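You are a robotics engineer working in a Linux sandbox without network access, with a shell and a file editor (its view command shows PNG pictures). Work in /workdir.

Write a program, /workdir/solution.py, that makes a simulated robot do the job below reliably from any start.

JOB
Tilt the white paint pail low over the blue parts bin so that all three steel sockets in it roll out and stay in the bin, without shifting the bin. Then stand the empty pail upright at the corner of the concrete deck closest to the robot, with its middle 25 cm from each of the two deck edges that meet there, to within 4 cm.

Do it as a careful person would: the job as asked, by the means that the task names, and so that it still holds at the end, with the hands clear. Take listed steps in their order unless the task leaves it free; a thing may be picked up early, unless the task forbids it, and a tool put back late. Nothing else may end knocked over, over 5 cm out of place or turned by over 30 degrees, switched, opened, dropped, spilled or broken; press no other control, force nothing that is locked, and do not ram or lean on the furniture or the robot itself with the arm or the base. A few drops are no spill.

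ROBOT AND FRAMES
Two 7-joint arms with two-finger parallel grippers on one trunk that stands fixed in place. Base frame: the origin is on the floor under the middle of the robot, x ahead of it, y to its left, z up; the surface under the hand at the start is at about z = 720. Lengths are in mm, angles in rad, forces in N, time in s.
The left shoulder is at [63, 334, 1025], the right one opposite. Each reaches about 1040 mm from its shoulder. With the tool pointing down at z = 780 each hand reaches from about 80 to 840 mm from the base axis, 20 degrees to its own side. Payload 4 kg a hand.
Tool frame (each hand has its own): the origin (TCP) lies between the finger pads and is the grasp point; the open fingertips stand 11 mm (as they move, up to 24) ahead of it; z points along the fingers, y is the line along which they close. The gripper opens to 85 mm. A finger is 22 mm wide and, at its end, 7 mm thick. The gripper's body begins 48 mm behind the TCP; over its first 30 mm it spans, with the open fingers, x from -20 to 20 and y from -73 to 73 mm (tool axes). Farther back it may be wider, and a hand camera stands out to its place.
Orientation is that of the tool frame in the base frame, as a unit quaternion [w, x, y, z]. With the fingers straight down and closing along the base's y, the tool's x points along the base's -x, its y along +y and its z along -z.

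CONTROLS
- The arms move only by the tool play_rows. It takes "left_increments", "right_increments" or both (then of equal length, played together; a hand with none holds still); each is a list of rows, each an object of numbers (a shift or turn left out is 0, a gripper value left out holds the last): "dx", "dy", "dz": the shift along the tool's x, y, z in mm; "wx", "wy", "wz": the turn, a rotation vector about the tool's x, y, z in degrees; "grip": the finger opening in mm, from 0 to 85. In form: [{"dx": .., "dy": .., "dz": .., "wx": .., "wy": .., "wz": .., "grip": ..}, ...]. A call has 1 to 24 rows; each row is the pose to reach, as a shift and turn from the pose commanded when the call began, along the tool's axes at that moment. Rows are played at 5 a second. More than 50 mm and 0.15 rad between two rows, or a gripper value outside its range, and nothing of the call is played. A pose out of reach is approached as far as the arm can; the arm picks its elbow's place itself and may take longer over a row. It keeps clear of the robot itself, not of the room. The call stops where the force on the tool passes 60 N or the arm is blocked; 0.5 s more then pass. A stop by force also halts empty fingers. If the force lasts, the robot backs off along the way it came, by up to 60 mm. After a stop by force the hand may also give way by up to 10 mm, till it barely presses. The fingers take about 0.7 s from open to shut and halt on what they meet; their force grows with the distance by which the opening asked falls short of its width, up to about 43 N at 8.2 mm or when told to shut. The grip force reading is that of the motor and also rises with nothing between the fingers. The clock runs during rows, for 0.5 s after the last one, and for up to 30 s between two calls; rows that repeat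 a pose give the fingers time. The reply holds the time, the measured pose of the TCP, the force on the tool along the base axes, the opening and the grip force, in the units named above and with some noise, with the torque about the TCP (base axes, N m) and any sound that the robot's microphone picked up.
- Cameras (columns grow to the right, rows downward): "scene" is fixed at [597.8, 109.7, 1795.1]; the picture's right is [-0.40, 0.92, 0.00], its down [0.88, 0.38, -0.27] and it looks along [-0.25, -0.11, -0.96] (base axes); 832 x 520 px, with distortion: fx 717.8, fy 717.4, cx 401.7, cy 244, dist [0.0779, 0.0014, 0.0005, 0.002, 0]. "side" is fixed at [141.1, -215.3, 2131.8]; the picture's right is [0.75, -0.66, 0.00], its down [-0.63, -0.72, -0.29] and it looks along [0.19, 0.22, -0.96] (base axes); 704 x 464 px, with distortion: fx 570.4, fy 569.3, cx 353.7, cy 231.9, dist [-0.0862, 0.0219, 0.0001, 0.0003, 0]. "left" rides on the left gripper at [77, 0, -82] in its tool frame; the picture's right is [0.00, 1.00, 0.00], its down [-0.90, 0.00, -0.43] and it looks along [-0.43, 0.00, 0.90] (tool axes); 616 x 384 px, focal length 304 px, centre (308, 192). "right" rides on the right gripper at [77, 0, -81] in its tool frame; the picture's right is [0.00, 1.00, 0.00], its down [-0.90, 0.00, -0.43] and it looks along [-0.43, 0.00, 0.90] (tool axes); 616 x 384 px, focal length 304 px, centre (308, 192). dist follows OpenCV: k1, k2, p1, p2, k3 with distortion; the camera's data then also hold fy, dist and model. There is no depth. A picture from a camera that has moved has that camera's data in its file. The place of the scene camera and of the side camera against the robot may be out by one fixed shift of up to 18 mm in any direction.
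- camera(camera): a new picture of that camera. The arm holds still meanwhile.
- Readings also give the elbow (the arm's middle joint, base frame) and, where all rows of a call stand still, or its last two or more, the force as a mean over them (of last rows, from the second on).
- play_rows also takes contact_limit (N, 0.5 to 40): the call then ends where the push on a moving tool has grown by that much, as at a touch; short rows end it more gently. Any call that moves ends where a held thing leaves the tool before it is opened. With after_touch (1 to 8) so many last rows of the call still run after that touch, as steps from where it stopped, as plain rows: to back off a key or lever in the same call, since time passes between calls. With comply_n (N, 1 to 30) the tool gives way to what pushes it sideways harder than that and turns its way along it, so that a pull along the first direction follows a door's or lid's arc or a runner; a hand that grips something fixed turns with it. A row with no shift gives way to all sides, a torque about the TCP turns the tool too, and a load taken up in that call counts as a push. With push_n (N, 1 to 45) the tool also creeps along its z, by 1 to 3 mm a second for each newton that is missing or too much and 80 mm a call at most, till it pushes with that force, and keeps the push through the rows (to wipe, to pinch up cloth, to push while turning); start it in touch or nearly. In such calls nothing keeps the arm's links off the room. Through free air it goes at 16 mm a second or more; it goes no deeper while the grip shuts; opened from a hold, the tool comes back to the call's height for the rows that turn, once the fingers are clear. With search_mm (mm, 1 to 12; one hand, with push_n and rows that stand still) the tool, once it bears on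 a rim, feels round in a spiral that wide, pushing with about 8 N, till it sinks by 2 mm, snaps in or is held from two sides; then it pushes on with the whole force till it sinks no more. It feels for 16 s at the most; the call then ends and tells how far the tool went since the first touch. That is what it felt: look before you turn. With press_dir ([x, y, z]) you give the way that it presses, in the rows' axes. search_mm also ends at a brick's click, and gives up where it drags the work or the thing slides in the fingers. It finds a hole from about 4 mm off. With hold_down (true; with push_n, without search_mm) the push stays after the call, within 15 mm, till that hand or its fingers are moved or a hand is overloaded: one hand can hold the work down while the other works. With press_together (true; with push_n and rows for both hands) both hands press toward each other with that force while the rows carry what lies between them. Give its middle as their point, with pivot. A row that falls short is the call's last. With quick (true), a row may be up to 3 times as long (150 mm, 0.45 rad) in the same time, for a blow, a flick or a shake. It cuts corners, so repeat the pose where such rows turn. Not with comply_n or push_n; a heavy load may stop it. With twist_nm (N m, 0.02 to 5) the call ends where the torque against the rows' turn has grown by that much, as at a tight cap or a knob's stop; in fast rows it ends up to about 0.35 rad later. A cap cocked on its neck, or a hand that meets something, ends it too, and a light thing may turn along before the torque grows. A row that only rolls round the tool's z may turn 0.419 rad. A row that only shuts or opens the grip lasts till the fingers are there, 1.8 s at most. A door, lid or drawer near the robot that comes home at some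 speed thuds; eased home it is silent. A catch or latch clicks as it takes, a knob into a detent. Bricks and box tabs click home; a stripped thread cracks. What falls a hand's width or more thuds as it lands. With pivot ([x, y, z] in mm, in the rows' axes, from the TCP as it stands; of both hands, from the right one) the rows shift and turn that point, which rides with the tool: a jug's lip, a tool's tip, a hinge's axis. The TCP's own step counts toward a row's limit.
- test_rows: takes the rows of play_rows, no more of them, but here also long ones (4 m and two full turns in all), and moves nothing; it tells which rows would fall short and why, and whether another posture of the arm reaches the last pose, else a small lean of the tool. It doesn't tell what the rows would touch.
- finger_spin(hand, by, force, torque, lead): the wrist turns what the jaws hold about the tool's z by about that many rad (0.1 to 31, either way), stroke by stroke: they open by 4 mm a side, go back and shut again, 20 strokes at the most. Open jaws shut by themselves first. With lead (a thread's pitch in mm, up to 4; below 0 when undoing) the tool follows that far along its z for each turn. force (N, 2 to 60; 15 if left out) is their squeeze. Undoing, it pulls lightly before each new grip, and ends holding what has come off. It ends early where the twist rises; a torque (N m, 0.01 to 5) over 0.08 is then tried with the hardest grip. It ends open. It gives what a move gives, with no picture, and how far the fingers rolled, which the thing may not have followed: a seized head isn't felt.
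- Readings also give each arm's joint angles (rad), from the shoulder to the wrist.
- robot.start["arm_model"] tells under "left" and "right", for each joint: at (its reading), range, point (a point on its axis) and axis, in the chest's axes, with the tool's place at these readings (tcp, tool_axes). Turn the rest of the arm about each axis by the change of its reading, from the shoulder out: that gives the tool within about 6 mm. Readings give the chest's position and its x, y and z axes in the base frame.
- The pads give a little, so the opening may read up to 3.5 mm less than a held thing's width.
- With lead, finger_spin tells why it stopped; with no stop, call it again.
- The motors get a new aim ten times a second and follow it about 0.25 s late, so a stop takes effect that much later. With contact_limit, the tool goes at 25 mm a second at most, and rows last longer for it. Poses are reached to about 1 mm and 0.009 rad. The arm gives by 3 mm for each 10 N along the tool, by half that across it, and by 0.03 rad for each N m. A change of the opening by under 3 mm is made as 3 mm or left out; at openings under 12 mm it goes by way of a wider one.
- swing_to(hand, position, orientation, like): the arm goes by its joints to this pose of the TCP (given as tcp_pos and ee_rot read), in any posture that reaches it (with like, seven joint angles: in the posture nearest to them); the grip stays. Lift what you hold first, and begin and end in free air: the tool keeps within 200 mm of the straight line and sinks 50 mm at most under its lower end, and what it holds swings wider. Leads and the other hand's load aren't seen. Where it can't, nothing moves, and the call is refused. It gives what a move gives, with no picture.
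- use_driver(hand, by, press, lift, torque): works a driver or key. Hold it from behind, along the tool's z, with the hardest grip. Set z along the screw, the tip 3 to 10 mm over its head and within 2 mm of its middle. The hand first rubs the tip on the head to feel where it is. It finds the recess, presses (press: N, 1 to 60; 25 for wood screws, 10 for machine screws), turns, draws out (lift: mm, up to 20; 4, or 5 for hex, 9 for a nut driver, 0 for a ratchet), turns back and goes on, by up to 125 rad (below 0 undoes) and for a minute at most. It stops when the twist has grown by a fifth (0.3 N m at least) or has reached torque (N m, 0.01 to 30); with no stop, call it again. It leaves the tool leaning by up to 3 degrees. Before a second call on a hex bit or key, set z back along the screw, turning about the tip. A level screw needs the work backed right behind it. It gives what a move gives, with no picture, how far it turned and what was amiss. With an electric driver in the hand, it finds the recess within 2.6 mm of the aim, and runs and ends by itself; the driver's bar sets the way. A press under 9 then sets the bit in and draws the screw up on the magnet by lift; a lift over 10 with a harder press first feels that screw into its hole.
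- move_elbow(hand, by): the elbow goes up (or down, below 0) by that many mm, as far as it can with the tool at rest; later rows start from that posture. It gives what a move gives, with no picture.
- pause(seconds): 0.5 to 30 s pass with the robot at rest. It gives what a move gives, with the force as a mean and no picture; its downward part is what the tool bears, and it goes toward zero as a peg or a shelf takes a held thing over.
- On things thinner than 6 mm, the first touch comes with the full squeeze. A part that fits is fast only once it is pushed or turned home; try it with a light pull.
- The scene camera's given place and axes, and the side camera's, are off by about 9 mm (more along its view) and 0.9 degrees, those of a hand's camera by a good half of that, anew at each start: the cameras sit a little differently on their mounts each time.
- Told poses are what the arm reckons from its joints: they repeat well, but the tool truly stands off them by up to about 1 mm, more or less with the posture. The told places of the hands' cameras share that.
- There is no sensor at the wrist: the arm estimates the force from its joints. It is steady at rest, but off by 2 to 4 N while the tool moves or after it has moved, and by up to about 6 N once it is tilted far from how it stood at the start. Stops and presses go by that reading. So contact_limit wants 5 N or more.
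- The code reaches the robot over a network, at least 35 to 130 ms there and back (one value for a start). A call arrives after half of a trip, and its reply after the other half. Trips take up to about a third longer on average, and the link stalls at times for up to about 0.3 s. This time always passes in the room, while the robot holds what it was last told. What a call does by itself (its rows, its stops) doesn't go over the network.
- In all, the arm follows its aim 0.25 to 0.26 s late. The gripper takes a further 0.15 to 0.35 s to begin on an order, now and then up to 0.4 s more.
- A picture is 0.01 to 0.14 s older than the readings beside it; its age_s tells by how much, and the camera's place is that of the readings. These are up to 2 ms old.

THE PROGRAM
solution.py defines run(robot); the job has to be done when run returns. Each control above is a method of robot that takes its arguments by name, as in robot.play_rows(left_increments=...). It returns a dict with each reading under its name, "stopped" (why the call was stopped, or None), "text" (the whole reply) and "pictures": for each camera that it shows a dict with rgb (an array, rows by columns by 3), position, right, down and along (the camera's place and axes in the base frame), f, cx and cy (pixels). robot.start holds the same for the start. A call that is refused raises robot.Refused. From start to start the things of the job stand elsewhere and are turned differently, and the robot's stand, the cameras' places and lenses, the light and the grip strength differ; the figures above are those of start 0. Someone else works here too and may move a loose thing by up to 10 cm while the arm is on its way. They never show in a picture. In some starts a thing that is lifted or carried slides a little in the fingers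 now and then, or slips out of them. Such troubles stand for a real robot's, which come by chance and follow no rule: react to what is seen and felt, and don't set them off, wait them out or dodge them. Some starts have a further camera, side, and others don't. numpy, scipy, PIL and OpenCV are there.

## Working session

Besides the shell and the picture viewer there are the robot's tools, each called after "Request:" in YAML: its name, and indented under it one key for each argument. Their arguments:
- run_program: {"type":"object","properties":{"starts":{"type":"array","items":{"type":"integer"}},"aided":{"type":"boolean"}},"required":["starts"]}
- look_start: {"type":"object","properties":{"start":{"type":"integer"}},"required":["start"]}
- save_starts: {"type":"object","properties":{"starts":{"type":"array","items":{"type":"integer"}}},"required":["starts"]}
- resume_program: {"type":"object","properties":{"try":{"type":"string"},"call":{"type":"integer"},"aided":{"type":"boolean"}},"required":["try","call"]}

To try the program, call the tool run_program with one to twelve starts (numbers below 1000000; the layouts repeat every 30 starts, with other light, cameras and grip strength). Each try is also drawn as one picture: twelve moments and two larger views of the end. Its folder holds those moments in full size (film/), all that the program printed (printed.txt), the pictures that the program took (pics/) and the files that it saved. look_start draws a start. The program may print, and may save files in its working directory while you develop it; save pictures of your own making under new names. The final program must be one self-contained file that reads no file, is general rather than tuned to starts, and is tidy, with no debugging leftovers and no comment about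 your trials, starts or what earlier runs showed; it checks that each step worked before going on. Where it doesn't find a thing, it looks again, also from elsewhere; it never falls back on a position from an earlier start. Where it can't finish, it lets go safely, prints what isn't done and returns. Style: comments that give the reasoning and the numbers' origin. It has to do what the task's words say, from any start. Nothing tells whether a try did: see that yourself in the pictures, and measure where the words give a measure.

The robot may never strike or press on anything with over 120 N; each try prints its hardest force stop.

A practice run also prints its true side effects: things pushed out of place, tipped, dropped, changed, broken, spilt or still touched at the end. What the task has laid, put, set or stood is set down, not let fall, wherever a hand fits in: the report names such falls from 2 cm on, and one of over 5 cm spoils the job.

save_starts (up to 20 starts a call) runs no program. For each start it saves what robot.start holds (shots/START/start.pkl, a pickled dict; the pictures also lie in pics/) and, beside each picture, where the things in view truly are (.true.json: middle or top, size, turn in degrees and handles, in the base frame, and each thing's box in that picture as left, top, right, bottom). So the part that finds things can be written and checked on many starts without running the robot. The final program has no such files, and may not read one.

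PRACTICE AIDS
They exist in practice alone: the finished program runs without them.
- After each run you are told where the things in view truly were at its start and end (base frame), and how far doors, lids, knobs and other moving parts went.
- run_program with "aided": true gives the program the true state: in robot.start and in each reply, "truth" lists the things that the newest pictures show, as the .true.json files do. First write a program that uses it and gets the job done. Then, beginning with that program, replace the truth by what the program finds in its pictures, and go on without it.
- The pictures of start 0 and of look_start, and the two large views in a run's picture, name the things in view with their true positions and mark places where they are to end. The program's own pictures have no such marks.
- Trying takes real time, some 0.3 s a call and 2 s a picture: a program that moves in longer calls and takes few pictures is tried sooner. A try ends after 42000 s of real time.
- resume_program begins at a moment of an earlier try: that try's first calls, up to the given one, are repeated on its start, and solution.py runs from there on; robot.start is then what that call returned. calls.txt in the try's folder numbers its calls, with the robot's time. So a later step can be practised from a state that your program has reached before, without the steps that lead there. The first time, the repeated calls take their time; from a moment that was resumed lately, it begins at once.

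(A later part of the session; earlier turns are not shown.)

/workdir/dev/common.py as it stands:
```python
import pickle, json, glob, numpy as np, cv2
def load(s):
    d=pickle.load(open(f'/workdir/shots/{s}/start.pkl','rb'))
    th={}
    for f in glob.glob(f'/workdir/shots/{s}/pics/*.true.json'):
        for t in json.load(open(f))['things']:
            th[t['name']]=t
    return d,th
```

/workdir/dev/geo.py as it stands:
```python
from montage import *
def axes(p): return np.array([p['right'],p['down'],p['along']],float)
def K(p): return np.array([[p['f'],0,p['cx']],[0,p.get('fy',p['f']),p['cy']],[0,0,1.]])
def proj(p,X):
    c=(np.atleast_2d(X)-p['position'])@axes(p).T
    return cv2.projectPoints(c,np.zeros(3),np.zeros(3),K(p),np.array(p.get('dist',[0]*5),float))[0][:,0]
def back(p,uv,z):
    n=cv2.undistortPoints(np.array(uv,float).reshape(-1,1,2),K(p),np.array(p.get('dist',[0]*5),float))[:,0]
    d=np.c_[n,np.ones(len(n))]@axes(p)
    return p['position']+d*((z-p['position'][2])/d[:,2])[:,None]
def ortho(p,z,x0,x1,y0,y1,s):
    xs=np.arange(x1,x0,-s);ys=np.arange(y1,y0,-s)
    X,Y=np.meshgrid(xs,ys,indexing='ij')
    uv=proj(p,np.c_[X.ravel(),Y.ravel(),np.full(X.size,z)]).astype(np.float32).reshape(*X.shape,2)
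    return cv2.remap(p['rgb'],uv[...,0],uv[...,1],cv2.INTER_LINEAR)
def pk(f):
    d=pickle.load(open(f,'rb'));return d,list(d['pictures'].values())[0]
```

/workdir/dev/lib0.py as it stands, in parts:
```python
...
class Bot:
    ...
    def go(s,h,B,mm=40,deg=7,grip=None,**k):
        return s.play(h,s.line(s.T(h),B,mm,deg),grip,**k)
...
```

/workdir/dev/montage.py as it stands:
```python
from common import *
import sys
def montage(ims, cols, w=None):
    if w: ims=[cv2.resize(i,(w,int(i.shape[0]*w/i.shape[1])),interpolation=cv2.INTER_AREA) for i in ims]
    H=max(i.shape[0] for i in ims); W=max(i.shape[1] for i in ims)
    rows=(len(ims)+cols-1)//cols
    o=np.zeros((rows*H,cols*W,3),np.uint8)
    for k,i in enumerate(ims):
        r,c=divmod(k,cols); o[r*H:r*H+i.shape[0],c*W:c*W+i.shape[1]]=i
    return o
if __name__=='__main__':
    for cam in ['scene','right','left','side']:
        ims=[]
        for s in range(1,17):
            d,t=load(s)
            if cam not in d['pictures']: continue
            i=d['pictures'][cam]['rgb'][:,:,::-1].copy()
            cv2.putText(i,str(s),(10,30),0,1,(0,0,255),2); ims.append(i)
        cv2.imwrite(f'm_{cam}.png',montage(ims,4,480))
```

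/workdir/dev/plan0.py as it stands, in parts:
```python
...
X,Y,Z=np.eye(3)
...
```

View /workdir/dev/m.png

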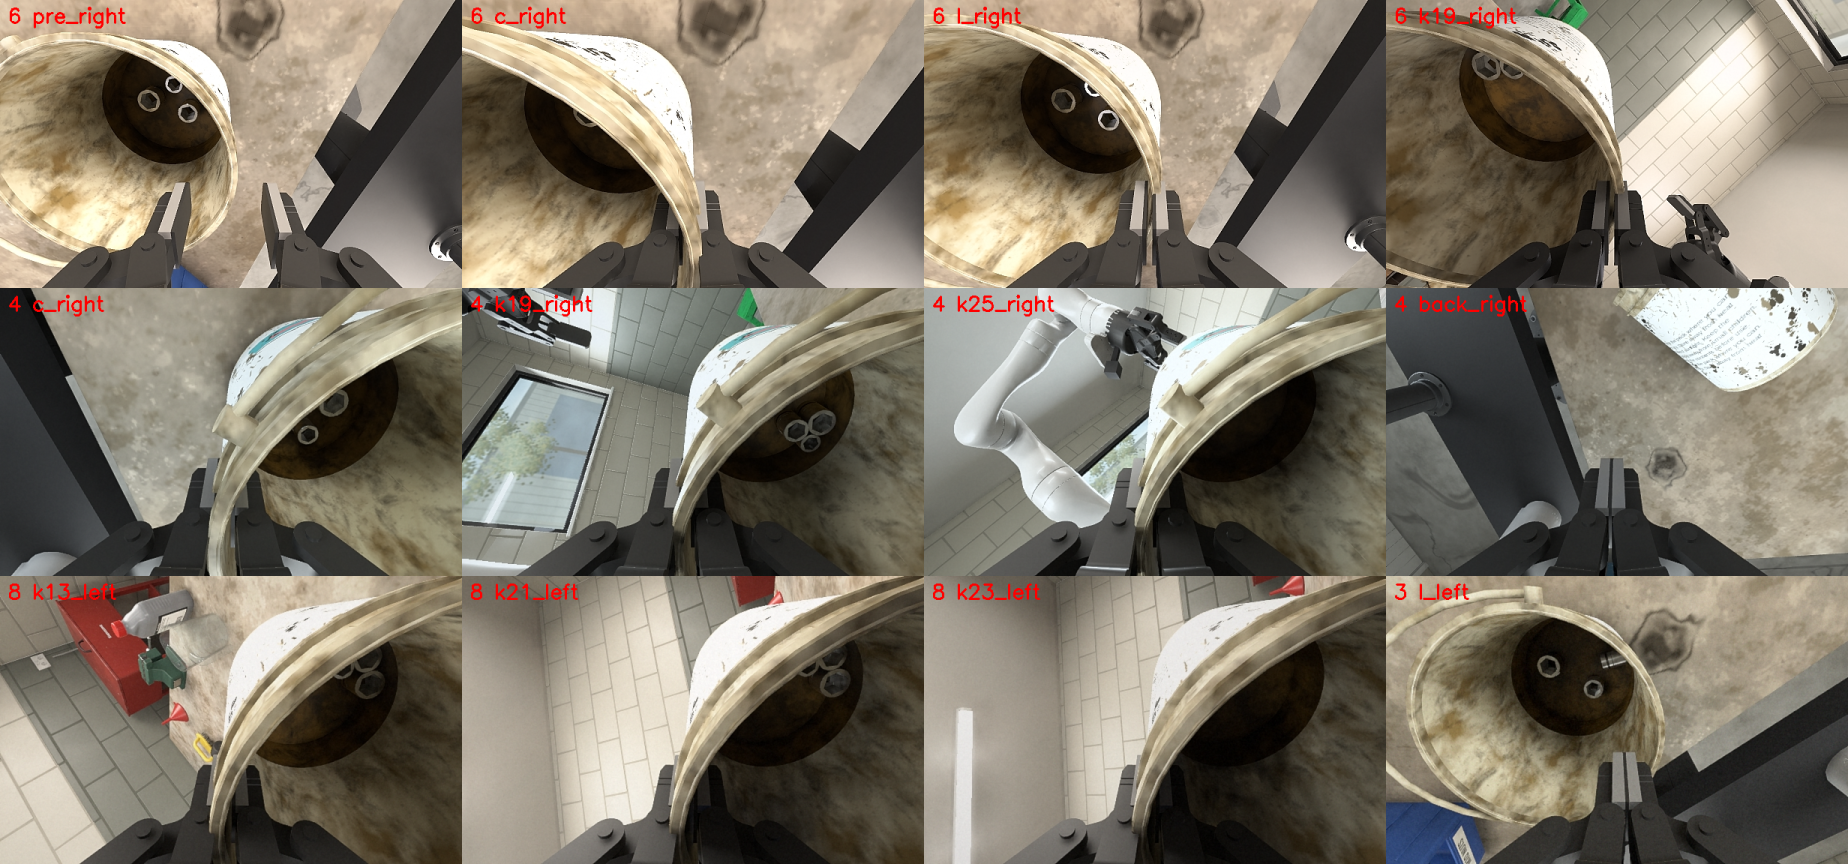

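```bash
cd /workdir/dev; cat > t_geom.py <<'E'
from geo import *
from scipy.optimize import minimize
from scipy.ndimage import map_coordinates as mc
a=np.linspace(0,2*np.pi,90,endpoint=False);U=np.c_[np.cos(a),np.sin(a),0*a]
items=[]
for s in range(40):
    d,t=load(s)
    for cam in ('right','left'):
        p=d['pictures'][cam];c=np.array(t['paint pail']['centre'])*[1,1,0]
        u=proj(p,c+[0,0,800])[0]
        if 90<u[0]<530 and 60<u[1]<230: items.append((p,c,cv2.GaussianBlur(np.log(p['rgb'].mean(2).astype(np.float32)+8),(0,0),.8)))
def samp(p,L,X):
    c=(X-p['position'])@axes(p).T;return mc(L,[p['cy']+p['f']*c[:,1]/c[:,2],p['cx']+p['f']*c[:,0]/c[:,2]],order=1,mode='nearest')
def rad(p,c,X,z):
    C=p['position'];k=(z-C[2])/(X[:,2]-C[2]);Y=C+(X-C)*k[:,None];return np.hypot(*(Y-c)[:,:2].T)
def score(p,L,c,rb,zb,ri,zr,dl=2.):
    B=c+[0,0,zb];vis=rad(p,c,B+rb*U,zr)<ri
    s=(vis*np.tanh((samp(p,L,B+(rb+dl)*U)-samp(p,L,B+(rb-dl)*U))/.7)).sum()
    B=c+[0,0,zr];vis=rad(p,c,B+ri*U,zb)<rb
    s+=(vis*np.tanh((samp(p,L,B+(ri+dl*.6)*U)-samp(p,L,B+(ri-dl*.6)*U))/.7)).sum()*1.5
    return s
def fit(p,L,c,g):
    best=max(((score(p,L,c+[x,y,0],*g,4),x,y) for x in range(-12,13,4) for y in range(-12,13,4)))
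    r=minimize(lambda v:-score(p,L,c+[v[0],v[1],0],*g),best[1:],method='Nelder-Mead',options=dict(initial_simplex=np.array(best[1:])+np.array([[0,0],[2,0],[0,2]]),xatol=.2,fatol=.1))
    return -r.fun,r.x
print(len(items))
for g in [(72,740,75,910),(72,750,75,910),(72,760,75,910),(72,770,75,910),(74,740,75,910),(74,750,75,910),(74,760,75,910),(76,750,75,910),(76,750,78,910),(74,750,78,910),(74,750,72,910),(76,740,77,910),(74,760,77,910)]:
    R=[fit(p,L,c,g) for p,c,L in items[::2]];e=np.array([r[1] for r in R])
    print(g,round(np.mean([r[0] for r in R]),1),e.mean(0).round(1),e.std(0).round(1))
E
python3 t_geom.py
```

```text
78
(72, 740, 75, 910) 30.0 [3.  4.2] [7.2 5.8]
(72, 750, 75, 910) 35.0 [1.1 1.4] [6.3 5.8]
(72, 760, 75, 910) 37.2 [-0.2  1.6] [5.7 5.8]
(72, 770, 75, 910) 51.8 [-2.5  0. ] [3.6 3.8]
(74, 740, 75, 910) 34.1 [0.8 1.7] [7.3 5.5]
(74, 750, 75, 910) 37.9 [-0.2  0.1] [5.5 5.4]
(74, 760, 75, 910) 42.7 [-1.4  0.2] [4.5 3.6]
(76, 750, 75, 910) 40.3 [-1.8 -0.2] [4.5 3.9]
(76, 750, 78, 910) 43.3 [1.8 2.5] [4.2 4.3]
(74, 750, 78, 910) 37.1 [1.8 2.6] [4.8 4.9]
(74, 750, 72, 910) 37.1 [-2.1 -1.2] [6.8 5.9]
(76, 740, 77, 910) 37.7 [0.6 0.6] [4.8 5. ]
(74, 760, 77, 910) 48.3 [0.  1.1] [3.8 3.6]
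```

```bash
cd /workdir/dev; sed -i 's/^for g in .*/import sys\nfor g in eval(sys.argv[1]):/' t_geom.py
python3 t_geom.py "[(72,775,77,910),(72,780,77,910),(72,785,77,910),(74,770,77,910),(74,775,77,910),(74,780,77,910),(70,785,77,910),(70,795,77,910)]" > a.txt &
python3 t_geom.py "[(76,760,77,910),(76,765,77,910),(76,770,77,910),(78,755,77,910),(74,772,76,910),(74,772,78,910),(74,772,75,910),(74,772,79,910)]" > b.txt; wait; cat a.txt b.txt
```

```text
78
(72, 775, 77, 910) 64.4 [-1.2 -0.4] [3.4 3.7]
(72, 780, 77, 910) 60.4 [-1.7 -0.8] [3.4 3.7]
(72, 785, 77, 910) 51.4 [-2.  -1.2] [3.7 4. ]
(74, 770, 77, 910) 65.3 [-1.1 -0.3] [3.5 3.7]
(74, 775, 77, 910) 61.0 [-1.6 -0.9] [3.4 3.6]
(74, 780, 77, 910) 49.9 [-1.9 -0.9] [3.6 3.4]
(70, 785, 77, 910) 57.9 [-1.9 -0.9] [3.5 3.6]
(70, 795, 77, 910) 49.0 [-4.8 -2.4] [4.6 5.7]
78
(76, 760, 77, 910) 57.8 [-0.4  0.2] [3.8 3.8]
(76, 765, 77, 910) 63.8 [-1.  -0.3] [3.5 3.7]
(76, 770, 77, 910) 59.5 [-1.5 -0.6] [3.5 3.8]
(78, 755, 77, 910) 55.3 [-0.2  0.2] [3.7 3.8]
(74, 772, 76, 910) 65.5 [-1.9 -0.9] [3.4 3.7]
(74, 772, 78, 910) 62.7 [-0.7 -0.2] [3.4 3.6]
(74, 772, 75, 910) 64.8 [-2.6 -1.2] [3.4 3.8]
(74, 772, 79, 910) 59.1 [-0.   0.2] [3.5 3.7]
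```

```bash
cd /workdir/dev; cat > t_bail.py <<'E'
import sys;sys.argv=['',"[]"]
exec(open('t_geom.py').read())
acc=[]
for p,c,L in items:
    if np.hypot(*(p['position']-c)[:2])>190: continue
    _,e=fit(p,L,c,(73.5,772,76,910));cc=c+[e[0],e[1],0]
    g=np.arange(-130,130,.5);A,B=np.meshgrid(-g,-g,indexing='ij');b=np.radians(48.8)
    X=cc+A.reshape(-1,1)*[np.cos(b),np.sin(b),0]+B.reshape(-1,1)*[-np.sin(b),np.cos(b),0]
    X[:,2]=896+np.clip(A.ravel(),0,200)*18/107
    acc.append(samp(p,L-cv2.GaussianBlur(L,(0,0),4),X).reshape(A.shape))
print(len(acc));m=np.clip(128+np.mean(acc,0)*500,0,255).astype(np.uint8);m=cv2.cvtColor(m,8)
for u in np.linspace(-np.pi/2,np.pi/2,25):
    cv2.circle(m,(int((130-84*np.sin(u))*2),int((130-107*np.cos(u))*2)),1,(0,0,255),-1)
ims=[m]
for s in (2,4,10,13,14,16,3):
    d,t=load(s);p=d['pictures']['right'];ims.append(ortho(p,720,100,620,-700,-180,1)[:,:,::-1])
cv2.imwrite('m.png',montage(ims,4,460))
E
python3 t_bail.py
```

```text
78
28
```

View /workdir/dev/m.png

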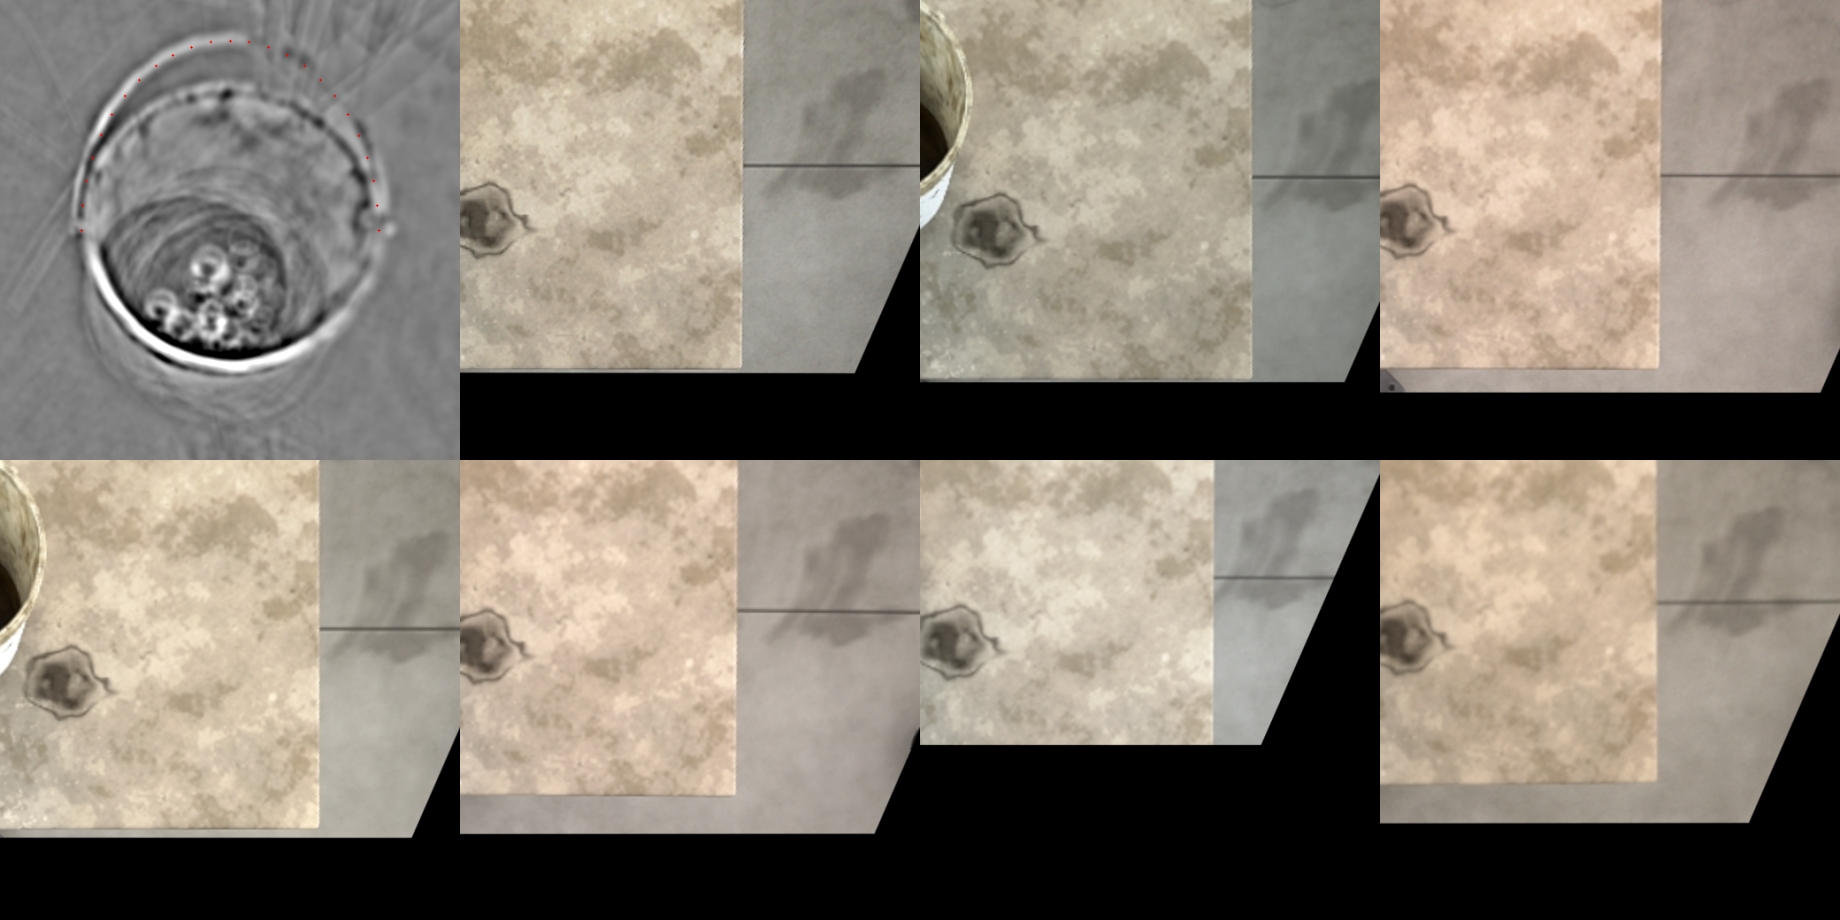

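```bash
mkdir -p /workdir/src; cd /workdir/src; cat > 1_base.py <<'E'
"""Pour the sockets from the paint pail into the parts bin, then stand the pail at the deck's corner.

The pail is wider than the gripper, so it is pinched by its wall, on the side away from the bail.
It is carried upright just over the deck and only tilted beside the bin, about its lip. The work
goes in rounds: look at everything, plan one pick-and-place, do it while watching the pail in the
hand, let go. Whatever slips or is moved meanwhile is simply seen in the next round.

Lengths are in mm and angles in rad. Poses are 4 x 4 matrices, and most functions take stacks of
them. The pail's frame lies in the middle of its mouth, z out of the mouth, x toward the bail. The
bin's frame lies in the middle of its foot, x toward its high back wall.
"""
import itertools
from types import SimpleNamespace as Record

import cv2
import numpy as np
from scipy.spatial.transform import Rotation

X, Y, Z = np.eye(3)
DEG = np.pi / 180

# Given with the job.
DECK = 720.0
SOCKETS = 3
INSET = 250.0           # of the pail's middle from both deck edges

# Sizes of the things, as measured in pictures.
PAIL_H = 190.0
PAIL_R = 76.0           # of the wall at the mouth
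PAIL_OUT = 81.0         # over the bead at the mouth
DARK_R, DARK_DEPTH = 73.5, 138.0    # old paint makes the inside black below this circle
BAIL_SPAN, BAIL_REACH = 87.0, 110.0  # the bail is half an ellipse ...
BAIL_PIVOT, BAIL_REST = 14.0, 10 * DEG  # ... hinged this far under the mouth, resting a bit over level
BIN_HALF = np.array([117.5, 75.0])
BIN_H, BIN_FRONT_H = 125.0, 65.0


# ---------------------------------------------------------------------------------------- geometry

def vec(x, y, z):
    return np.stack(np.broadcast_arrays(x, y, z), -1).astype(float)


def heading(angle):
    return vec(np.cos(angle), np.sin(angle), 0)


def bearing(v):
    return np.arctan2(v[..., 1], v[..., 0])


def length(v):
    return np.linalg.norm(v, axis=-1)


def wrap(angle):
    return (angle + np.pi) % (2 * np.pi) - np.pi


def shift(by):
    by = np.asarray(by, float)
    pose = np.tile(np.eye(4), by.shape[:-1] + (1, 1))
    pose[..., :3, 3] = by
    return pose


def turn(axis, angle):
    cross = np.zeros((4, 4))
    cross[:3, :3] = np.cross(np.eye(3), axis)
    angle = np.asarray(angle, float)[..., None, None]
    return np.eye(4) + np.sin(angle) * cross + (1 - np.cos(angle)) * (cross @ cross)


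def placed(position, rotation):
    pose = shift(position)
    pose[..., :3, :3] = rotation.as_matrix()
    return pose


def place(pose):
    return pose[..., :3, 3]


def carried(pose, points):
    """The points (n x 3) of a frame, as seen from outside it."""
    return points @ np.swapaxes(pose[..., :3, :3], -1, -2) + pose[..., None, :3, 3]


def turn_between(a, b):
    """Rotation vector from pose a to pose b, in a's axes."""
    return Rotation.from_matrix(np.swapaxes(a[..., :3, :3], -1, -2) @ b[..., :3, :3]).as_rotvec()


def ring(radius, z, count):
    return radius * heading(np.arange(count) * 2 * np.pi / count) + z * Z


def grid(*axes):
    return np.array(list(itertools.product(*axes)), float)


def standing(x, y, yaw=0.0):
    """Pose of the pail upright on the deck."""
    return shift(vec(x, y, DECK + PAIL_H)) @ turn(Z, yaw)


def bail_points(raised, count=13, grown=0.0):
    along = np.linspace(-np.pi / 2, np.pi / 2, count)
    flat = vec((BAIL_REACH + grown) * np.cos(along), (BAIL_SPAN + grown) * np.sin(along), 0)
    return carried(shift(-BAIL_PIVOT * Z) @ turn(Y, -np.asarray(raised)), flat)


def climb(score, start, steps, halvings=3):
    """Pattern search for the highest score; score takes a stack of parameter rows."""
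    best, steps = np.array(start, float), np.array(steps, float)
    moves = grid(*[(0, -1, 1)] * len(best))
    for _ in range(60):
        scores = score(best + moves * steps)
        k = np.argmax(scores)
        best = best + moves[k] * steps
        if k == 0:
            if halvings == 0:
                break
            steps, halvings = steps / 2, halvings - 1
    return best, scores[k]

E
cat > 2_see.py <<'E'

# ------------------------------------------------------------------------------------------ seeing

class View:
    """One picture with its camera. Colours are compared as ratios, since the exposure varies."""

    def __init__(self, picture):
        self.eye = np.array(picture["position"], float)
        self.axes = np.array([picture["right"], picture["down"], picture["along"]], float)
        self.focal = np.array([picture["f"], picture.get("fy", picture["f"])])
        self.centre = np.array([picture["cx"], picture["cy"]])
        self.dist = np.array(picture.get("dist", np.zeros(5)), float)
        self.rgb = cv2.GaussianBlur(np.asarray(picture["rgb"], np.float32), (0, 0), 0.8)
        red, green, blue = np.moveaxis(np.log(self.rgb + 8), -1, 0)    # 8: the grain in the dark
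        self.light = np.log(self.rgb.mean(-1) + 8)
        self.warmth = (red + green) / 2 - blue
        # The bin has far more blue than red, and unlike the pail's teal label also than green.
        self.blue = (blue - red > 0.3) & (blue - green > 0.2)

    def project(self, points):
        """Pixels of the points; NaN behind the camera."""
        local = (points - self.eye) @ self.axes.T
        depth = np.where(local[..., 2] > 1, local[..., 2], np.nan)
        x, y = local[..., 0] / depth, local[..., 1] / depth
        k1, k2, p1, p2, k3 = self.dist
        r2 = x * x + y * y
        gain = 1 + r2 * (k1 + r2 * (k2 + r2 * k3))
        return self.centre + self.focal * np.stack(
            [x * gain + 2 * p1 * x * y + p2 * (r2 + 2 * x * x),
             y * gain + 2 * p2 * x * y + p1 * (r2 + 2 * y * y)], -1)

    def on_level(self, pixels, z):
        """Where the pixels' rays meet the level z."""
        flat = ((np.reshape(pixels, (-1, 1, 2)) - self.centre) / self.focal).astype(float)
        flat = cv2.undistortPoints(flat, np.eye(3), self.dist)[:, 0]
        rays = np.c_[flat, np.ones(len(flat))] @ self.axes
        return self.eye + rays * ((z - self.eye[2]) / rays[:, 2:])

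    def sample(self, image, points):
        """The image's values at the points; NaN out of the picture."""
        pixels = np.nan_to_num(self.project(points), nan=-9).clip(-9, 9999).astype(np.float32)
        rows = pixels.reshape(-1, pixels.shape[-2], 2)
        values = cv2.remap(image.astype(np.float32), rows, None, cv2.INTER_LINEAR, borderValue=np.nan)
        return values.reshape(pixels.shape[:-1])

    def covered(self, faces):
        """Mask of the pixels that these convex faces cover."""
        mask = np.zeros(self.light.shape, np.uint8)
        for corners in np.nan_to_num(self.project(np.asarray(faces))).clip(-9999, 9999):
            cv2.fillConvexPoly(mask, cv2.convexHull(np.round(corners * 16).astype(np.int32)), 1, shift=4)
        return mask

    def pixel_size(self, point):
        return float((point - self.eye) @ self.axes[2] / self.focal[0])


def disc(radius):
    return cv2.getStructuringElement(cv2.MORPH_ELLIPSE, (2 * int(round(radius)) + 1,) * 2)


def blobs(mask):
    """The pixels (column, row) of each connected patch, largest first."""
    count, labels = cv2.connectedComponents(mask.astype(np.uint8))
    return sorted((np.argwhere(labels == k)[:, ::-1] for k in range(1, count)), key=len, reverse=True)


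def pail_match(view, poses, blur=1.5, count=72):
    """How well the black inside of a pail in each pose fits the picture, from 0 to 1.

    A white pail shows poorly on concrete, but its black patch is plain in any light. The patch is
    bounded by the paint's upper edge where that is seen through the mouth, and elsewhere by the
    mouth's near edge. Brightness is compared blur pixels to both sides of this outline.
    """
    eye = carried(np.linalg.inv(poses), view.eye[None])
    edges = (DARK_R, -DARK_DEPTH), (PAIL_R, 0.0)
    total, weight = 0.0, 0.0
    for (radius, z), (other_radius, other_z) in (edges, edges[::-1]):
        points = ring(radius, z, count)
        crossing = eye + (points - eye) * (other_z - eye[..., 2:]) / (z - eye[..., 2:])
        bounds = (length(crossing[..., :2]) < other_radius) & (eye[..., 2] > 0)
        reach = length(points - eye)
        step = ring(1, 0, count) * (blur * reach / view.focal[0])[..., None]
        outer, inner = (view.sample(view.light, carried(poses, points + way * step)) for way in (1, -1))
        share = bounds / reach      # near parts of the outline are longer in the picture
        total = total + (share * np.nan_to_num(np.tanh((outer - inner) / 0.6))).sum(-1)
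        weight = weight + share.sum(-1)
    # A sliver of outline proves little, so count at least 60 % of a full circle.
    return total / np.maximum(weight, 0.6 * count / length(eye[..., 0, :] + DARK_DEPTH * Z))


def find_standing_pail(view, low, high):
    """(x, y) of the upright pail between these bounds, or None."""
    spots = grid(np.arange(low[0], high[0], 9), np.arange(low[1], high[1], 9))
    coarse = 7 / view.pixel_size(view.on_level(view.centre, DECK)[0])
    rough = pail_match(view, standing(*spots.T), coarse, 24)
    fits = [climb(lambda p: pail_match(view, standing(*p.T), 2.5), spots[k], (3, 3))
            for k in np.argsort(-rough)[:8]]
    spot, match = max(fits, key=lambda fit: fit[1])
    return spot if match > 0.6 else None    # the pail gives about 0.9, other dark things under 0.5


def find_bail(view, spot):
    """Direction of the bail and its angle over level: the best thin line along its half ellipse."""
    tries = grid(np.arange(0, 360, 4) * DEG, np.r_[BAIL_REST, np.arange(15, 91, 5) * DEG])
    poses = standing(*spot, tries[:, 0])
    line = view.light - cv2.medianBlur(view.light, 5) + cv2.morphologyEx(view.light, cv2.MORPH_TOPHAT, disc(4))
    best = np.zeros(len(tries))
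    for grown in np.arange(-4, 4.1, 2):
        wire = bail_points(tries[:, 1], 41, grown)[:, 6:-6]     # near the lugs it merges with the bead
        points = np.einsum("nij,nkj->nki", poses[:, :3, :3], wire) + place(poses)[:, None]
        off_rim = np.abs(length(view.on_level(view.project(points), DECK + PAIL_H)[:, :2] - spot) - PAIL_R) > 9
        strength = np.nan_to_num(view.sample(line, points)).clip(0, 0.2) * off_rim.reshape(len(tries), -1)
        best = np.maximum(best, strength.mean(-1))
    return tries[np.argmax(best)], best


def bin_faces(pose):
    """The bin's three high walls, its low front and its floor."""
    corners = vec(*(np.array([[-1, -1], [1, -1], [1, 1], [-1, 1]]) * BIN_HALF).T, 0)
    faces = [[a, b, b + top * Z, a + top * Z] for a, b, top in
             zip(corners, np.roll(corners, -1, 0), (BIN_H, BIN_H, BIN_H, BIN_FRONT_H))]
    return carried(pose, np.array(faces + [corners]))


def bin_pose(x, y, yaw):
    return shift(vec(x, y, DECK)) @ turn(Z, yaw)


def find_bin(view):
    """The pose in which the bin's outline best covers a blue patch, or None."""
    fits = []
    for pixels in blobs(cv2.morphologyEx(view.blue.astype(np.uint8), cv2.MORPH_OPEN, disc(1)))[:3]:
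        middle = view.on_level(pixels.mean(0), DECK + BIN_H / 2)[0]
        if len(pixels) * view.pixel_size(middle) ** 2 < BIN_HALF.prod():    # a quarter of its foot
            continue
        patch = np.zeros(view.light.shape, np.float32)
        patch[pixels[:, 1], pixels[:, 0]] = 1
        patch = cv2.GaussianBlur(patch, (0, 0), 2)

        def overlap(rows):
            masks = (view.covered(bin_faces(bin_pose(*row))) for row in rows)
            sums = np.array([(cv2.mean(patch, mask)[0], cv2.countNonZero(mask)) for mask in masks])
            both = sums.prod(-1)
            return both / (sums[:, 1] + len(pixels) - both)

        yaws = grid(middle[:1], middle[1:2], np.arange(0, 180, 15) * DEG)
        first = yaws[np.argmax(overlap(yaws))]
        # Only the notch over the low front tells the two ends apart, so both are tried.
        fits += [climb(overlap, first + (0, 0, flip), (8, 8, 4 * DEG)) for flip in (0, np.pi)]
    best, match = max(fits, key=lambda fit: fit[1], default=(None, 0))
    return (bin_pose(*best) if match > 0.6 else None), match

E
cd ../dev; cat > t_see.py <<'E'
from common import *
import time,sys
exec(open('../src/1_base.py').read()+open('../src/2_see.py').read())
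for s in range(int(sys.argv[1]),40,2):
    d,t=load(s);o=f'{s:2d}'
    P=np.array(t['paint pail']['centre'][:2]);B=t['parts bin']
    for cam in ('scene','right','left'):
        v=View(d['pictures'][cam]);t0=time.time()
        p=find_standing_pail(v,(100,-700),(1000,800));o+=f' | {cam[0]} '
        if p is not None:
            o+=f'P{np.round(p-P).astype(int)} {pail_match(v,standing(*p)[None],2.5)[0]:.2f}'
            if cam=='right':
                (a,e),sc=find_bail(v,p);tr=grid(np.arange(0,360,4)*DEG,np.arange(17));far=np.abs(wrap(tr[:,0]-48.8*DEG))>.5
                o+=f' bail {a/DEG:.0f} {e/DEG:.0f} {sc.max():.3f}/{sc[far].max():.3f}'
        else:o+='P None'
        if cam!='right':
            b,m=find_bin(v)
            o+=f" B{np.round(b[:2,3]-B['centre'][:2]).astype(int)} {wrap(bearing(b[:3,0])-(B['yaw']+90)*DEG)/DEG:.0f} {m:.2f}" if b is not None else f' B None {m:.2f}'
    print(o,f'{time.time()-t0:.1f}s')
E
python3 t_see.py 0 > a.txt 2>&1 & python3 t_see.py 1 > b.txt 2>&1; wait; cat a.txt b.txt | sort -n
```

```text
 0 | s P[  3 -14] 0.95 B[  3 -15] 0 0.95 | r P[-14   2] 0.96 bail 48 10 0.149/0.132 | l P[-1  3] 0.96 B[8 0] -1 0.90 0.4s
 1 | s P[ 4 16] 0.95 B[ 2 14] -4 0.74 | r P[ 0 -8] 0.96 bail 56 10 0.141/0.112 | l P[-6 -6] 0.96 B[-5 -6] -0 0.96 0.3s
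 2 | s P[  9 -10] 0.96 B[  9 -11] 0 0.93 | r P[4 1] 0.93 bail 60 10 0.147/0.102 | l P[3 2] 0.94 B[5 0] -2 0.90 0.3s
 3 | s P[ -4 -17] 0.95 B[ 0 -8] -180 0.96 | r P[0 3] 0.93 bail 56 10 0.115/0.085 | l P[1 0] 0.92 B[3 8] 1 0.93 0.3s
 4 | s P[ 4 -6] 0.96 B[  4 -10] 1 0.94 | r P[-7 -2] 0.96 bail 52 10 0.143/0.111 | l P[-10  -9] 0.96 B[-4  0] -1 0.92 0.3s
 5 | s P[-13  28] 0.96 B[-14  27] -0 0.92 | r P[-2  2] 0.94 bail 48 40 0.142/0.104 | l P[-7  4] 0.83 B[-3  8] 0 0.93 0.4s
 6 | s P[-24  -3] 0.96 B[-34   6] -180 0.92 | r P[ 3 -6] 0.97 bail 56 10 0.141/0.085 | l P[2 0] 0.95 B[-2 12] -0 0.96 0.4s
 7 | s P[ -3 -14] 0.90 B[-2 -9] 0 0.94 | r P[1 1] 0.96 bail 56 10 0.116/0.082 | l P[2 5] 0.77 B[2 3] 1 0.96 0.3s
 8 | s P[-4 16] 0.96 B[-4 20] -1 0.94 | r P[ 0 -3] 0.96 bail 56 10 0.138/0.100 | l P[-3 -1] 0.96 B[5 4] -2 0.92 0.3s
 9 | s P[-9 13] 0.95 B[-11   7] 0 0.89 | r P[-2 -8] 0.97 bail 56 10 0.134/0.117 | l P[ 0 -4] 0.77 B[-2  1] 0 0.92 0.4s
10 | s P[-12  13] 0.96 B[-7 11] -1 0.96 | r P[2 4] 0.94 bail 44 10 0.148/0.131 | l P[5 0] 0.96 B[15  5] -1 0.93 0.3s
11 | s P[ 0 -3] 0.96 B[4 1] 0 0.93 | r P[-3  5] 0.96 bail 52 10 0.128/0.101 | l P[-3 -4] 0.95 B[ 2 -3] 0 0.92 0.4s
12 | s P[-10 -31] 0.97 B[ -5 -33] -0 0.93 | r P[ 2 -5] 0.96 bail 56 15 0.125/0.111 | l P[ 0 -5] 0.96 B[7 6] -1 0.88 0.3s
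13 | s P[-7 -8] 0.96 B[ 3 -2] -180 0.93 | r P[0 6] 0.95 bail 52 10 0.133/0.111 | l P[ 0 -6] 0.92 B[-3  3] 1 0.92 0.3s
14 | s P[21  4] 0.96 B[ 8 -2] -178 0.93 | r P[-7  5] 0.91 bail 52 10 0.145/0.095 | l P[-10   7] 0.88 B[ 1 -4] 0 0.90 0.3s
15 | s P[ 3 24] 0.96 B[ 9 22] -1 0.93 | r P[-4  0] 0.93 bail 56 10 0.142/0.102 | l P[-3 -2] 0.90 B[ 4 -4] -2 0.89 0.3s
16 | s P[-10 -18] 0.96 B[ -4 -16] -1 0.94 | r P[-4 -9] 0.96 bail 56 10 0.126/0.092 | l P[-1 -1] 0.86 B[-2 -5] 0 0.83 0.3s
17 | s P[-15   5] 0.95 B[-18   4] -1 0.94 | r P[-4  0] 0.96 bail 60 10 0.150/0.108 | l P[-2  0] 0.95 B[ 2 -3] 0 0.91 0.3s
18 | s P[-8 11] 0.96 B[-6 13] 0 0.94 | r P[-4 -3] 0.94 bail 56 10 0.128/0.085 | l P[1 4] 0.94 B[ 7 -2] -1 0.91 0.3s
19 | s P[-3 15] 0.96 B[-5 19] 0 0.85 | r P[-4 -2] 0.93 bail 56 10 0.139/0.099 | l P[-1  5] 0.96 B[-3  1] -1 0.95 0.3s
20 | s P[-1 37] 0.96 B[-1 35] 180 0.92 | r P[ 4 -3] 0.94 bail 52 10 0.139/0.114 | l P[ 4 -1] 0.95 B[ 4 12] 0 0.95 0.3s
21 | s P[-1  9] 0.96 B[-2 24] 179 0.87 | r P[-3 -2] 0.95 bail 60 10 0.138/0.108 | l P[-8  8] 0.96 B[-5  2] -0 0.96 0.3s
22 | s P[ 1 16] 0.97 B[-7 19] 2 0.92 | r P[-2  5] 0.96 bail 56 15 0.122/0.085 | l P[-3 10] 0.95 B[4 6] -176 0.81 0.4s
23 | s P[ 7 -5] 0.95 B[-6  4] 177 0.88 | r P[-3 -5] 0.91 bail 52 10 0.160/0.129 | l P[ 5 -7] 0.95 B[13 -3] -0 0.90 0.3s
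24 | s P[20 17] 0.94 B[20 16] -1 0.88 | r P[-3 -5] 0.95 bail 52 10 0.155/0.088 | l P[-3  6] 0.94 B[-2  1] -1 0.91 0.4s
25 | s P[-9  6] 0.96 B[-9  6] -180 0.92 | r P[-1 -3] 0.92 bail 60 10 0.143/0.099 | l P[1 1] 0.95 B[-1 -2] 1 0.97 0.3s
26 | s P[-4 17] 0.96 B[-1 19] -1 0.91 | r P[ 7 -7] 0.96 bail 52 10 0.087/0.085 | l P[-10  12] 0.93 B[1 3] -180 0.81 0.4s
27 | s P[5 8] 0.97 B[ 5 39] 179 0.88 | r P[2 1] 0.95 bail 60 10 0.144/0.100 | l P[4 4] 0.96 B[9 2] -1 0.90 0.4s
28 | s P[10 11] 0.96 B[ 5 13] 1 0.93 | r P[-2  3] 0.96 bail 52 10 0.133/0.096 | l P[1 4] 0.83 B[4 2] 0 0.92 0.4s
29 | s P[-2  0] 0.96 B[ 5 -6] -2 0.94 | r P[0 6] 0.93 bail 56 10 0.126/0.112 | l P[-9 -4] 0.96 B[-4 -3] 0 0.85 0.3s
30 | s P[  4 -20] 0.96 B[  9 -21] -180 0.94 | r P[2 4] 0.96 bail 56 10 0.141/0.113 | l P[-7 -1] 0.95 B[4 0] 0 0.91 0.3s
31 | s P[-1 26] 0.96 B[-3 28] 0 0.68 | r P[-9 -3] 0.96 bail 56 10 0.131/0.124 | l P[-5 -1] 0.96 B[-2 -8] 0 0.95 0.3s
32 | s P[-12  13] 0.96 B[-8 10] 180 0.92 | r P[ 1 -5] 0.97 bail 48 10 0.152/0.124 | l P[1 1] 0.96 B[7 6] 0 0.91 0.3s
33 | s P[-22  10] 0.96 B[-4 28] 178 0.70 | r P[-4  2] 0.95 bail 56 10 0.119/0.080 | l P[-4  2] 0.87 B[5 0] 0 0.91 0.4s
34 | s P[18 -3] 0.96 B[13 -4] 1 0.85 | r P[1 2] 0.95 bail 60 10 0.134/0.112 | l P[0 4] 0.96 B[8 0] -2 0.90 0.4s
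35 | s P[27 14] 0.93 B[28 24] 1 0.83 | r P[-1 -2] 0.96 bail 56 10 0.136/0.110 | l P[4 0] 0.80 B[ 2 10] 0 0.94 0.4s
36 | s P[-11  16] 0.96 B[-23  15] -178 0.92 | r P[-2 -1] 0.95 bail 148 50 0.102/0.102 | l P[-1 -4] 0.83 B[ 2 -2] 0 0.93 0.3s
37 | s P[10 22] 0.96 B[12 11] 0 0.90 | r P[-2  1] 0.95 bail 52 10 0.110/0.101 | l P[2 4] 0.95 B[ 7 -5] 0 0.91 0.4s
38 | s P[-3 22] 0.96 B[-5 20] 0 0.94 | r P[-2  1] 0.97 bail 56 10 0.141/0.103 | l P[ 2 -4] 0.96 B[2 1] 0 0.93 0.4s
39 | s P[1 7] 0.96 B[0 6] 0 0.94 | r P[-5  1] 0.95 bail 52 10 0.120/0.103 | l P[ -8 -14] 0.85 B[-5  4] -0 0.94 0.4s
```

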